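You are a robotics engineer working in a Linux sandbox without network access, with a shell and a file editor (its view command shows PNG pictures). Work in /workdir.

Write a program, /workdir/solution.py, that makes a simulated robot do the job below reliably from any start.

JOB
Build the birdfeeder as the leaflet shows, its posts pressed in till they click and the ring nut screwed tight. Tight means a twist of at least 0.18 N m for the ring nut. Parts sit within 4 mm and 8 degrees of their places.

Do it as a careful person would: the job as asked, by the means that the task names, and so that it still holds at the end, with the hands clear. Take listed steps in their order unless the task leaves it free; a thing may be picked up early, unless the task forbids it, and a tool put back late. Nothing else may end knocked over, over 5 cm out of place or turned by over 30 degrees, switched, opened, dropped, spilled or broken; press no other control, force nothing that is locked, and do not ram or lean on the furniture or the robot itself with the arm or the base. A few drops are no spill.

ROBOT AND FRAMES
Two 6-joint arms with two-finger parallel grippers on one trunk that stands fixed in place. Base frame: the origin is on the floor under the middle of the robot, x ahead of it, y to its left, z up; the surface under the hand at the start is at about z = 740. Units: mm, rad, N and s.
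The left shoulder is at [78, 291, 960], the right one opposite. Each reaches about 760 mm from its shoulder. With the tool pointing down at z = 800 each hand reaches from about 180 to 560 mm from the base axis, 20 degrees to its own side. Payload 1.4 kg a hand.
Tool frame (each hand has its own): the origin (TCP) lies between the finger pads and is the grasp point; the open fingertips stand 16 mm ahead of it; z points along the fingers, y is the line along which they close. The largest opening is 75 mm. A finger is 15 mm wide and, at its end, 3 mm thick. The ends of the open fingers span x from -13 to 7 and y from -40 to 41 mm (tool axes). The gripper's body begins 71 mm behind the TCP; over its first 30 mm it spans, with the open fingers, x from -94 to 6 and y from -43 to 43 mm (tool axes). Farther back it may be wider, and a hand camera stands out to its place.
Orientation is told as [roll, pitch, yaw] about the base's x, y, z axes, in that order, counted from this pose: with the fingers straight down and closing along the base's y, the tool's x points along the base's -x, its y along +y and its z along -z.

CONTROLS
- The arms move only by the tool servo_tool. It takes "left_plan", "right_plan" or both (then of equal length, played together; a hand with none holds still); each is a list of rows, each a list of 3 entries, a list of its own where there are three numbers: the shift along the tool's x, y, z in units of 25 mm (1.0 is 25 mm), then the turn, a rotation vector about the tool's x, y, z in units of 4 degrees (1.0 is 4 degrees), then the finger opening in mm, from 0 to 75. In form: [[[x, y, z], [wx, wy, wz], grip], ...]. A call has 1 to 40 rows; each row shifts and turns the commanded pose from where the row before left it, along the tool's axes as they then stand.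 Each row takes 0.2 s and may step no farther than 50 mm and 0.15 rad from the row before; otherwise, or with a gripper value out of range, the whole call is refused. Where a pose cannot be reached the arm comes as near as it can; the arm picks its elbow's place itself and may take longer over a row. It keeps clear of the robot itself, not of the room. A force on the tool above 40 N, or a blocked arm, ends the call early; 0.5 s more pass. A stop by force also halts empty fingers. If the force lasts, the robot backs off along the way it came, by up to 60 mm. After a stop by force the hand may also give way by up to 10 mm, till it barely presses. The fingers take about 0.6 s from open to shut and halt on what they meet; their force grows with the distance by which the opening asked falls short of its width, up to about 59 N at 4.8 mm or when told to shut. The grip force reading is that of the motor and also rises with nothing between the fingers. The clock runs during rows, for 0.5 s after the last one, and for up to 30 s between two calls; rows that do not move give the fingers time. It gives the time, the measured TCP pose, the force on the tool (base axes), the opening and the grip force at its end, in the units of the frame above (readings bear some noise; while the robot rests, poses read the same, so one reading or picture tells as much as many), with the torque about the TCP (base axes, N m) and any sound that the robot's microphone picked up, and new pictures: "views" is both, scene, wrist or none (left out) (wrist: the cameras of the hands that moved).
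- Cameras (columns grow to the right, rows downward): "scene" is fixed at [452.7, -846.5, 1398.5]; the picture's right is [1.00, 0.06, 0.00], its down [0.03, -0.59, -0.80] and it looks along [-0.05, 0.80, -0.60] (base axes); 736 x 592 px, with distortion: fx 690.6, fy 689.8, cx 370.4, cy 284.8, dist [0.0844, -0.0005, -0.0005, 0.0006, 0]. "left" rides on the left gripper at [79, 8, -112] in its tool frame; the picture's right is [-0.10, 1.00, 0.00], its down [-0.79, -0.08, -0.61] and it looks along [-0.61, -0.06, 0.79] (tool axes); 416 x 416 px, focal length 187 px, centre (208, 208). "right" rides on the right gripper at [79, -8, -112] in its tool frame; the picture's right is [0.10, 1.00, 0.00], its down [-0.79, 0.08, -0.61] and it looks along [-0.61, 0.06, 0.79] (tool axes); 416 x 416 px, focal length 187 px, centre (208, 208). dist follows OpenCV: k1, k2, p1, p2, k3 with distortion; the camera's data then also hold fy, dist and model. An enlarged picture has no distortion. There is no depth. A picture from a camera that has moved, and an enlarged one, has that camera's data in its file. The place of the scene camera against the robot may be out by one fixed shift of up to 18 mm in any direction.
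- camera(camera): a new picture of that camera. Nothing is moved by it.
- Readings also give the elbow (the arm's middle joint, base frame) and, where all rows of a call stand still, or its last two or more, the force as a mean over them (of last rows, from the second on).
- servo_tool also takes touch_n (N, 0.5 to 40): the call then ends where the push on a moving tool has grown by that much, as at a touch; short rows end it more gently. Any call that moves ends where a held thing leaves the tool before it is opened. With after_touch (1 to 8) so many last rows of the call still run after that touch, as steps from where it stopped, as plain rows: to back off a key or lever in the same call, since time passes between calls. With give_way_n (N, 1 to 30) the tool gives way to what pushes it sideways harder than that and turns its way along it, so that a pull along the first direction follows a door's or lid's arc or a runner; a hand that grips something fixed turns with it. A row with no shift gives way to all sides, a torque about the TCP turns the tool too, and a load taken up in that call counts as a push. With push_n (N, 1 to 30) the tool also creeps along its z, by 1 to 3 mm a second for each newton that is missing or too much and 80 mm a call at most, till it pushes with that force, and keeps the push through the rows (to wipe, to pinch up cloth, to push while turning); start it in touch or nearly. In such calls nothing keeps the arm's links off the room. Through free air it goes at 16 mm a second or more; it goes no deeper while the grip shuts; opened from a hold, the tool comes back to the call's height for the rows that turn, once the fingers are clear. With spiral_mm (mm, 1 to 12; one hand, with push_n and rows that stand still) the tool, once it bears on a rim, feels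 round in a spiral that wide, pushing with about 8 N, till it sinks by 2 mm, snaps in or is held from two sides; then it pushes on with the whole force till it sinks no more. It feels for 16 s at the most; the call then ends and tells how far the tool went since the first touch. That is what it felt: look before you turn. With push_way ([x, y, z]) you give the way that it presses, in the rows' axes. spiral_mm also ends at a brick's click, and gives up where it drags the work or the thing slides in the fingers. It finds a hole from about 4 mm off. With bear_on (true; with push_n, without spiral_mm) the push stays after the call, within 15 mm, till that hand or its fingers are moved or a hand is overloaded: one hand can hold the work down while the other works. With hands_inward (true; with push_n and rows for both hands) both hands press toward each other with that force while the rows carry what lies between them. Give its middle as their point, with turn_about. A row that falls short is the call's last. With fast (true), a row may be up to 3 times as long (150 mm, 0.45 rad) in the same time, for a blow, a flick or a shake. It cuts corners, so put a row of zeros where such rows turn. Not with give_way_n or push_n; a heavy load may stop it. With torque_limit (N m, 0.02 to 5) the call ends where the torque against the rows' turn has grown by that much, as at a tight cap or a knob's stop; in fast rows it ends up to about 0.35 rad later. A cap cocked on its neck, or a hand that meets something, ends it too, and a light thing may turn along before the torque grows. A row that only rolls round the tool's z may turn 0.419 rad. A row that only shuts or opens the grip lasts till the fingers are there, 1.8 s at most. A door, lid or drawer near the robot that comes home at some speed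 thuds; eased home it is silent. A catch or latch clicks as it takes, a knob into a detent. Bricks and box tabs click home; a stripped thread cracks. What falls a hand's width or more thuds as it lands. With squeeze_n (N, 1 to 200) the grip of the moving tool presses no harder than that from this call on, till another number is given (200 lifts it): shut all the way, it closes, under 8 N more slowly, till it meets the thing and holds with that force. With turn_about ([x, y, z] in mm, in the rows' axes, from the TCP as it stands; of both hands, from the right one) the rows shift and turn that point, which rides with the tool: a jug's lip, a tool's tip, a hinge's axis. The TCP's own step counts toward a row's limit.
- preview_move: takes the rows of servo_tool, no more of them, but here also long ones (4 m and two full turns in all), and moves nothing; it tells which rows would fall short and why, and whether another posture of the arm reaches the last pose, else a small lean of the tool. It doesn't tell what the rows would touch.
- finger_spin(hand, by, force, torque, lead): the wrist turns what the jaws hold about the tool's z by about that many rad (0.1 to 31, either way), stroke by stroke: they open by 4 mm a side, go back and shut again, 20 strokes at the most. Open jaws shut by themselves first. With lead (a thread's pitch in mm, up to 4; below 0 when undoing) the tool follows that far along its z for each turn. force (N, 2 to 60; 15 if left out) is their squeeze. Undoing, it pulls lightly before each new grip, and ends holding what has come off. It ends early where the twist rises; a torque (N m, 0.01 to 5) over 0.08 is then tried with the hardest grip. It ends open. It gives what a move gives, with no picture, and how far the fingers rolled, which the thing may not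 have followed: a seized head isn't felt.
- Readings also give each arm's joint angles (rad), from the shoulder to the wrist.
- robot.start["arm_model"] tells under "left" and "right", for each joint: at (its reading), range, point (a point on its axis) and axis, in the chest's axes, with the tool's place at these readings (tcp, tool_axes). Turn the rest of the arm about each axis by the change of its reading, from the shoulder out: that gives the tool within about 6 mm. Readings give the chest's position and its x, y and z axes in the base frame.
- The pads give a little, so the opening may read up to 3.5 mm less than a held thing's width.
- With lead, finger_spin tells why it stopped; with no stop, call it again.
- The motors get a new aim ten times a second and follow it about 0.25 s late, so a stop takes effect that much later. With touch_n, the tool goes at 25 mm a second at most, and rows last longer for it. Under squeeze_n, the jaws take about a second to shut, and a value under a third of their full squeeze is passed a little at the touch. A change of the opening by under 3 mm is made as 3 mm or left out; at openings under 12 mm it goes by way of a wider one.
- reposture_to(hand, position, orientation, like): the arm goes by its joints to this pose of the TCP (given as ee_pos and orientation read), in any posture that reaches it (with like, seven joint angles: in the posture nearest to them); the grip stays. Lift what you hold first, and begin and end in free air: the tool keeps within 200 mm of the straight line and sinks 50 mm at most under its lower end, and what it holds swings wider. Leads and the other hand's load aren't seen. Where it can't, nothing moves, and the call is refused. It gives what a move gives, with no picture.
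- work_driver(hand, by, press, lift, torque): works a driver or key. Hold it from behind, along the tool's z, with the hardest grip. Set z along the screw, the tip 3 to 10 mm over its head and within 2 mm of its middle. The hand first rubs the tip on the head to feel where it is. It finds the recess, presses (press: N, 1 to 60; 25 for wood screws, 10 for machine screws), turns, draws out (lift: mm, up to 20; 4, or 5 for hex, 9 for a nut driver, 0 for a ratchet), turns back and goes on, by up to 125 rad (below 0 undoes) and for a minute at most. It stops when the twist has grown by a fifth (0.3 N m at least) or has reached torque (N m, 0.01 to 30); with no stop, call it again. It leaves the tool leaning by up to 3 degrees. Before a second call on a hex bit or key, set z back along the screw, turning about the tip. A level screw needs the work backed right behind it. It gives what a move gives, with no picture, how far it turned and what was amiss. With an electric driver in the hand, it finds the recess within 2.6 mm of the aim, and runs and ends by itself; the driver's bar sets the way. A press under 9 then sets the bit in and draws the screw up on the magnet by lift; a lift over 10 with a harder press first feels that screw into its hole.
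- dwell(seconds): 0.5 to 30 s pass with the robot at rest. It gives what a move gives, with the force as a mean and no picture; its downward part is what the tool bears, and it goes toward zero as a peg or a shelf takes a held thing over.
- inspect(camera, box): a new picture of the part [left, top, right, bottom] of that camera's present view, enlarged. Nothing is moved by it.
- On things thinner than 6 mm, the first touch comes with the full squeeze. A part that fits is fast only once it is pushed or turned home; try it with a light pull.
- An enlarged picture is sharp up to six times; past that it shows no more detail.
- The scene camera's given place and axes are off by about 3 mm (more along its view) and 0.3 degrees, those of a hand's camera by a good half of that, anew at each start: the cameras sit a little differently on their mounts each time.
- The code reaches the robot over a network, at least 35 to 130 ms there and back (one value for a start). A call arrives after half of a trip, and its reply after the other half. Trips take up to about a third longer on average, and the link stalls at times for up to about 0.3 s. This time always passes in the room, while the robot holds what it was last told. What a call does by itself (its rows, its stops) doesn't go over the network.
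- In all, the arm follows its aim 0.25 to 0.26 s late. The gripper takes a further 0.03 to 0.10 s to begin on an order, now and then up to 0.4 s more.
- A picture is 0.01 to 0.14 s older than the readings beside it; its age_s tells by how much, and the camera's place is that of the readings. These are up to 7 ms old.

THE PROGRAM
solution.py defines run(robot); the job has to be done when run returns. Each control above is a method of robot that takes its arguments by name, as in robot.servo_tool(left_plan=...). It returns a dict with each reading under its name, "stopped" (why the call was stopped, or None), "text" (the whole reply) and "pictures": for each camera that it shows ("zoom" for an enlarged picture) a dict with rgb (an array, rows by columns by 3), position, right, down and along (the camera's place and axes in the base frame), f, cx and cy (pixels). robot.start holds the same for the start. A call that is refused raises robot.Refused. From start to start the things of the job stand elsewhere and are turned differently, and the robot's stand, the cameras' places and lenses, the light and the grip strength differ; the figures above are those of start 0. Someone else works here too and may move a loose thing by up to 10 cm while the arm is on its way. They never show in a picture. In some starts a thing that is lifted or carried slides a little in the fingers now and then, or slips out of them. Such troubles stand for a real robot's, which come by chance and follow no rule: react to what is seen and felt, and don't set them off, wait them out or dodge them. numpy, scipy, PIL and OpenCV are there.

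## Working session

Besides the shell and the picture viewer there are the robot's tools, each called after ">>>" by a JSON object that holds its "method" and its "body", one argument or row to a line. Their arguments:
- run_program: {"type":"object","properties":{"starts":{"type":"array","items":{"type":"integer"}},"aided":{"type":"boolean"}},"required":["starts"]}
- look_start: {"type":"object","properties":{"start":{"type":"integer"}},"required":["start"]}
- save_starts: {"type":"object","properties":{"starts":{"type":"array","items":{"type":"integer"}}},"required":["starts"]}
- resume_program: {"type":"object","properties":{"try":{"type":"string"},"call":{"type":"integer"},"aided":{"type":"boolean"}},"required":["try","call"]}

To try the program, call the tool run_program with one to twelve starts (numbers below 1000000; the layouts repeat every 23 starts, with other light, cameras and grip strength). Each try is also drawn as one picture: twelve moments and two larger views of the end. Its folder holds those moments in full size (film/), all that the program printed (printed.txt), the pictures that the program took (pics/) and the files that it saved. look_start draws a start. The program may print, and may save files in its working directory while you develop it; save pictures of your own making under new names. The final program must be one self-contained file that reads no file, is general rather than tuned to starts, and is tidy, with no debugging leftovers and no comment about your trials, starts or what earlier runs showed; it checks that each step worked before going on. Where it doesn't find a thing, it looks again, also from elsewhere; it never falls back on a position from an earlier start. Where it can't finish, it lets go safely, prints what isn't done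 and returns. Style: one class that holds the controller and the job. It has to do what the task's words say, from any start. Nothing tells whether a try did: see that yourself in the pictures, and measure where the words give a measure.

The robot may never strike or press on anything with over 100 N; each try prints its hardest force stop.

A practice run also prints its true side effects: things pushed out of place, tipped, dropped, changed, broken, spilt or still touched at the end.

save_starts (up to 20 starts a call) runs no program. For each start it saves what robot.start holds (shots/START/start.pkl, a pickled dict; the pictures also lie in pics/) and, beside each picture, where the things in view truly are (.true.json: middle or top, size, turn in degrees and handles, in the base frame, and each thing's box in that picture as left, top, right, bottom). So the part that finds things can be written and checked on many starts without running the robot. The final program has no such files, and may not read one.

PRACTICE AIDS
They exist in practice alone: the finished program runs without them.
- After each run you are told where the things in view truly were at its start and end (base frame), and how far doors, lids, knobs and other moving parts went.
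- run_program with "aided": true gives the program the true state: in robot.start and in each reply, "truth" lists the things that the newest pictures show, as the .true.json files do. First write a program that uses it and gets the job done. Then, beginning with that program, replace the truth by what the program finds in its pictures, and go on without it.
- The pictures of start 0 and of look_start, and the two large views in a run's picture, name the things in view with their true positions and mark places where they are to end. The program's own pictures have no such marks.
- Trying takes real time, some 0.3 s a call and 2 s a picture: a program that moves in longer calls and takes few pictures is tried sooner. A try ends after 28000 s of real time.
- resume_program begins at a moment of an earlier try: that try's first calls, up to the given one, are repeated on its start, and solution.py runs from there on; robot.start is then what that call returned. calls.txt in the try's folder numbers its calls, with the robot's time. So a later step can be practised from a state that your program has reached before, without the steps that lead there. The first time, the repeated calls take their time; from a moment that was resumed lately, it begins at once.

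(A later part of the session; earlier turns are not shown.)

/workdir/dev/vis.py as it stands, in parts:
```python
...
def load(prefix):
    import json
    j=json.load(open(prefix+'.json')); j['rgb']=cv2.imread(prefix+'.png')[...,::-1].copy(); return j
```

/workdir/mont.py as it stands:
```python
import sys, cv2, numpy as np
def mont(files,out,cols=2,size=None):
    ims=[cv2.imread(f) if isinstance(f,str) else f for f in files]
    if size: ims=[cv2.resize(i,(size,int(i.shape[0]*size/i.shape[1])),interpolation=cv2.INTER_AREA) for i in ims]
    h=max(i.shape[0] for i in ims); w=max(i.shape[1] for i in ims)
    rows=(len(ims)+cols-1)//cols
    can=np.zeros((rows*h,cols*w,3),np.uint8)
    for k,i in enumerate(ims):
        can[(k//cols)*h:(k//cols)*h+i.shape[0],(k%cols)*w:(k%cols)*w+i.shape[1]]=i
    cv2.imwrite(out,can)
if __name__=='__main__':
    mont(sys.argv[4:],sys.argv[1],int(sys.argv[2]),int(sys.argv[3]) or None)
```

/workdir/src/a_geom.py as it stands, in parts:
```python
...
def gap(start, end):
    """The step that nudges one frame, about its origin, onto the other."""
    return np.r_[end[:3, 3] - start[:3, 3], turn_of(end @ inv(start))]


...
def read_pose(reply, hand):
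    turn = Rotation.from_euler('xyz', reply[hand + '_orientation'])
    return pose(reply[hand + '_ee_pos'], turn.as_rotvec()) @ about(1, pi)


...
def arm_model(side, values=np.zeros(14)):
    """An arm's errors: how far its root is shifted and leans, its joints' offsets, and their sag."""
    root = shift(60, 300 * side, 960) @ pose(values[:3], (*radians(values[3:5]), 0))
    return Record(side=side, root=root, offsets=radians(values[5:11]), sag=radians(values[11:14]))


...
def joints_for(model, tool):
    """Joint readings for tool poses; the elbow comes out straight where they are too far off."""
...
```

```bash
cd /workdir; sed -n '/CHECKPOINT survey/,/Traceback/p' runs/019_start1/log.txt | cut -c1-250; python3 - <<'EOF'
exec(open('/workdir/dev/off.py').read())
M=pickle.load(open('runs/019_start1/moves.pkl','rb'))
for m in M[-7:]:
    r=m['r']; m0=arm_model(1); print(m['n'],r['t'],list(m['k']),r['left_joint angles'] if 'left_joint angles' in r else [k for k in r], joints_for(m0,m['aims'][0]),r['left_contact_force'])
EOF
python3 mont.py /tmp/m.png 4 400 runs/019_start0/v/0140_measure_load_cone_?.jpg runs/019_start2/v/0222_measure_load_cone_?.jpg
```

```text
[145 233s 235w] CHECKPOINT survey
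[145 233s 235w] plan  
[145 233s 236w]   plan left v4.1 [534.37 291.73] -74/55/0 -> [0. 0.] -87/55/0 rel 82.41176470588238 grip [-1.37  5.1  42.4 ]
[145 233s 236w] take 
[149 244s 243w]   fit measure cone q0.98 119 [-1.26 -0.61 -0.04  0.   -0.18 -1.36]
[152 246s 245w] Traceback (most recent call last):
141 230.6 ['right_plan'] [-0.887, -0.339, 0.0, 1.841, 1.22, 1.686, 0.059] [-0.61 -0.18  1.77  1.32  1.56 -0.23] [0.6, 0.8, 0.1]
143 232.7 ['right_plan'] [-0.887, -0.339, 0.0, 1.841, 1.22, 1.686, 0.059] [-0.61 -0.18  1.77  1.32  1.56 -0.23] [1.2, 0.9, -0.3]
146 236.5 ['right_plan'] [-0.887, -0.339, 0.0, 1.841, 1.22, 1.686, 0.059] [-0.61 -0.18  1.77  1.32  1.56 -0.23] [0.5, -0.2, -0.4]
147 238.5 ['left_plan'] [-1.159, -0.555, 0.0, 1.943, 1.196, 1.803, 0.358] [-0.89 -0.34  1.84  1.22  1.69  0.06] [1.0, 0.2, 1.7]
148 243.5 ['left_plan'] [-0.686, 0.808, 0.0, 1.194, 0.784, 0.764, -1.349] [-0.22  0.86  1.35  0.9   0.65 -1.52] [-3.8, -3.7, 0.1]
150 244.7 ['left_plan'] [-0.691, 0.869, 0.0, 1.185, 0.77, 0.752, -1.391] [-0.22  0.91  1.35  0.87  0.65 -1.56] [-3.5, -3.4, 1.6]
151 246.0 ['left_plan'] [-0.696, 0.909, 0.0, 1.19, 0.73, 0.752, -1.398] [-0.22  0.95  1.36  0.82  0.65 -1.56] [-4.0, -5.6, 1.6]
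```

View /tmp/m.png

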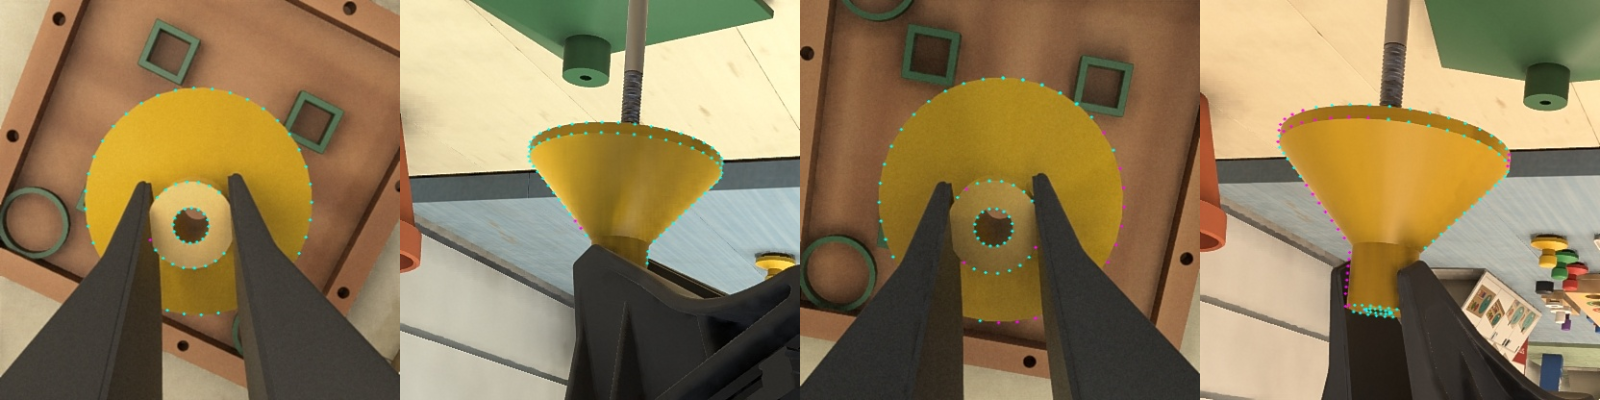

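```bash
cd /workdir; python3 - <<'EOF'
exec(open('/workdir/dev/off.py').read())
M=pickle.load(open('runs/019_start1/moves.pkl','rb')); m0=arm_model(1)
for m in M:
    r=m['r']
    if 'left_plan' in m['k']:
        d=gap(read_pose(r,'left'),m['aims'][0]); print(m['n'],r['t'],len(m['k']['left_plan']),r['stopped'],d[:3],np.degrees(d[3:]),np.array(r['left_joint angles']), joints_for(m0,m['aims'][0]))
        if norm(d[:3])>15: 
            print([k for k in r]); print(np.array([np.r_[a,b] for a,b,c in m['k']['left_plan']])); break
EOF
grep -n 'reply' runs/019_start1/log.txt | head
```

```text
1 3.6 15 None [ 1.8  0.3 -0.3] [ 0.24 -0.15 -0.24] [-0.64 -0.18  0.    1.77  1.31  1.51 -0.23] [-0.63 -0.18  1.77  1.3   1.51 -0.23]
38 57.3 17 None [ 0.91 -1.57 -0.22] [-0.28 -0.32 -0.63] [-0.07  0.22  0.    2.    0.56  0.77 -1.07] [-0.07  0.22  2.    0.55  0.76 -1.08]
40 62.8 23 None [ 1.38  0.66 -0.1 ] [ 0.25 -0.45  0.07] [1.07 0.79 0.   1.12 1.31 2.47 1.66] [1.07 0.79 1.12 1.31 2.48 1.66]
42 65.5 9 None [ 0.15 -1.01 -0.23] [-0.31 -0.38 -0.33] [ 0.88 -0.07  0.    2.36  0.16  2.15  0.53] [ 0.88 -0.07  2.37  0.14  2.15  0.52]
44 70.0 18 None [-0.13  0.07 -1.46] [-0.33  0.3  -0.28] [ 0.37  0.82  0.    0.85  1.33  1.29 -1.15] [ 0.37  0.82  0.85  1.33  1.28 -1.15]
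46 73.9 15 None [1.04 0.53 2.02] [ 0.03 -0.41  0.27] [0.55 0.64 0.   1.17 1.02 1.74 0.37] [0.55 0.64 1.17 1.02 1.74 0.38]
48 76.2 7 None [0.54 0.44 1.03] [-0.34 -0.34 -0.7 ] [0.51 0.42 0.   1.81 0.33 1.63 0.02] [0.51 0.41 1.82 0.31 1.62 0.01]
50 78.5 7 None [ 0.44 -0.24  0.97] [-0.31 -0.39 -0.17] [ 0.26  0.11  0.    2.33 -0.07  1.19 -0.41] [ 0.25  0.1   2.34 -0.08  1.18 -0.41]
52 82.2 14 None [-1.07  1.88 -0.54] [0.06 0.18 0.3 ] [ 0.04 -0.15  0.    2.48  0.3   1.93  0.48] [ 0.03 -0.15  2.48  0.3   1.93  0.48]
55 84.8 7 None [-1.21  0.14 -0.56] [ 0.13 -0.02  0.39] [-0.09  0.04  0.    1.8   0.81  1.97  0.55] [-0.09  0.04  1.81  0.81  1.97  0.56]
58 87.4 8 None [-0.47  0.06  0.69] [-0.44 -0.25  0.43] [-0.29  0.04  0.    1.77  1.14  1.9   0.89] [-0.3   0.04  1.77  1.14  1.89  0.9 ]
60 91.9 18 None [ 0.81  0.77 -0.06] [ 0.35 -0.7  -0.28] [-1.43 -0.12  0.    2.33  0.95  0.76 -1.6 ] [-1.43 -0.12  2.34  0.95  0.75 -1.61]
62 95.6 14 None [ 0.66  0.91 -0.15] [-0.05 -0.29  0.52] [-0.48 -0.37  0.    2.86 -0.2   1.67  0.01] [-0.48 -0.36  2.86 -0.21  1.67  0.02]
64 98.2 9 None [-0.83  0.4   0.66] [0.09 0.17 0.5 ] [-0.57 -0.42  0.    2.66  0.42  1.98  0.55] [-0.57 -0.42  2.66  0.42  1.98  0.55]
67 102.9 12 None [-15.84 -70.21  -7.28] [ -8.99   7.94 -34.61] [-0.48 -0.5   0.    2.59  0.61  1.89  0.42] [-0.3  -0.58  2.61  0.78  1.64  0.06]
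['stopped', 't', 'left_ee_pos', 'left_orientation', 'left_contact_force', 'left_torque', 'left_width', 'left_finger_force', 'left_joint angles', 'left_elbow', 'left hand out of reach, approached as far as the arm can', 'right_ee_pos', 'right_orientation', 'right_contact_force', 'right_torque', 'right_width', 'right_finger_force', 'right_joint angles', 'right_elbow', "left joints allow a turn about the tool's z of", 'chest position', 'chest axes']
[[-0.31 -0.08 -0.38  0.12 -0.01  0.06]
 [-0.25  0.03 -0.41  0.03  0.02  0.05]
 [ 0.18 -0.09 -0.09  0.26  0.2   0.55]
 [ 0.39 -0.19 -0.19  0.58  0.43  1.21]
 [ 0.47 -0.25 -0.22  0.73  0.5   1.49]
 [ 0.47 -0.28 -0.21  0.77  0.48  1.54]
 [ 0.43 -0.29 -0.18  0.76  0.43  1.48]
 [ 0.41 -0.32 -0.17  0.77  0.4   1.48]
 [ 0.4  -0.35 -0.15  0.81  0.39  1.52]
 [ 0.26 -0.26 -0.09  0.58  0.26  1.08]
 [ 0.11 -0.12 -0.04  0.26  0.11  0.49]
 [-0.    0.    0.    0.   -0.   -0.  ]]
```

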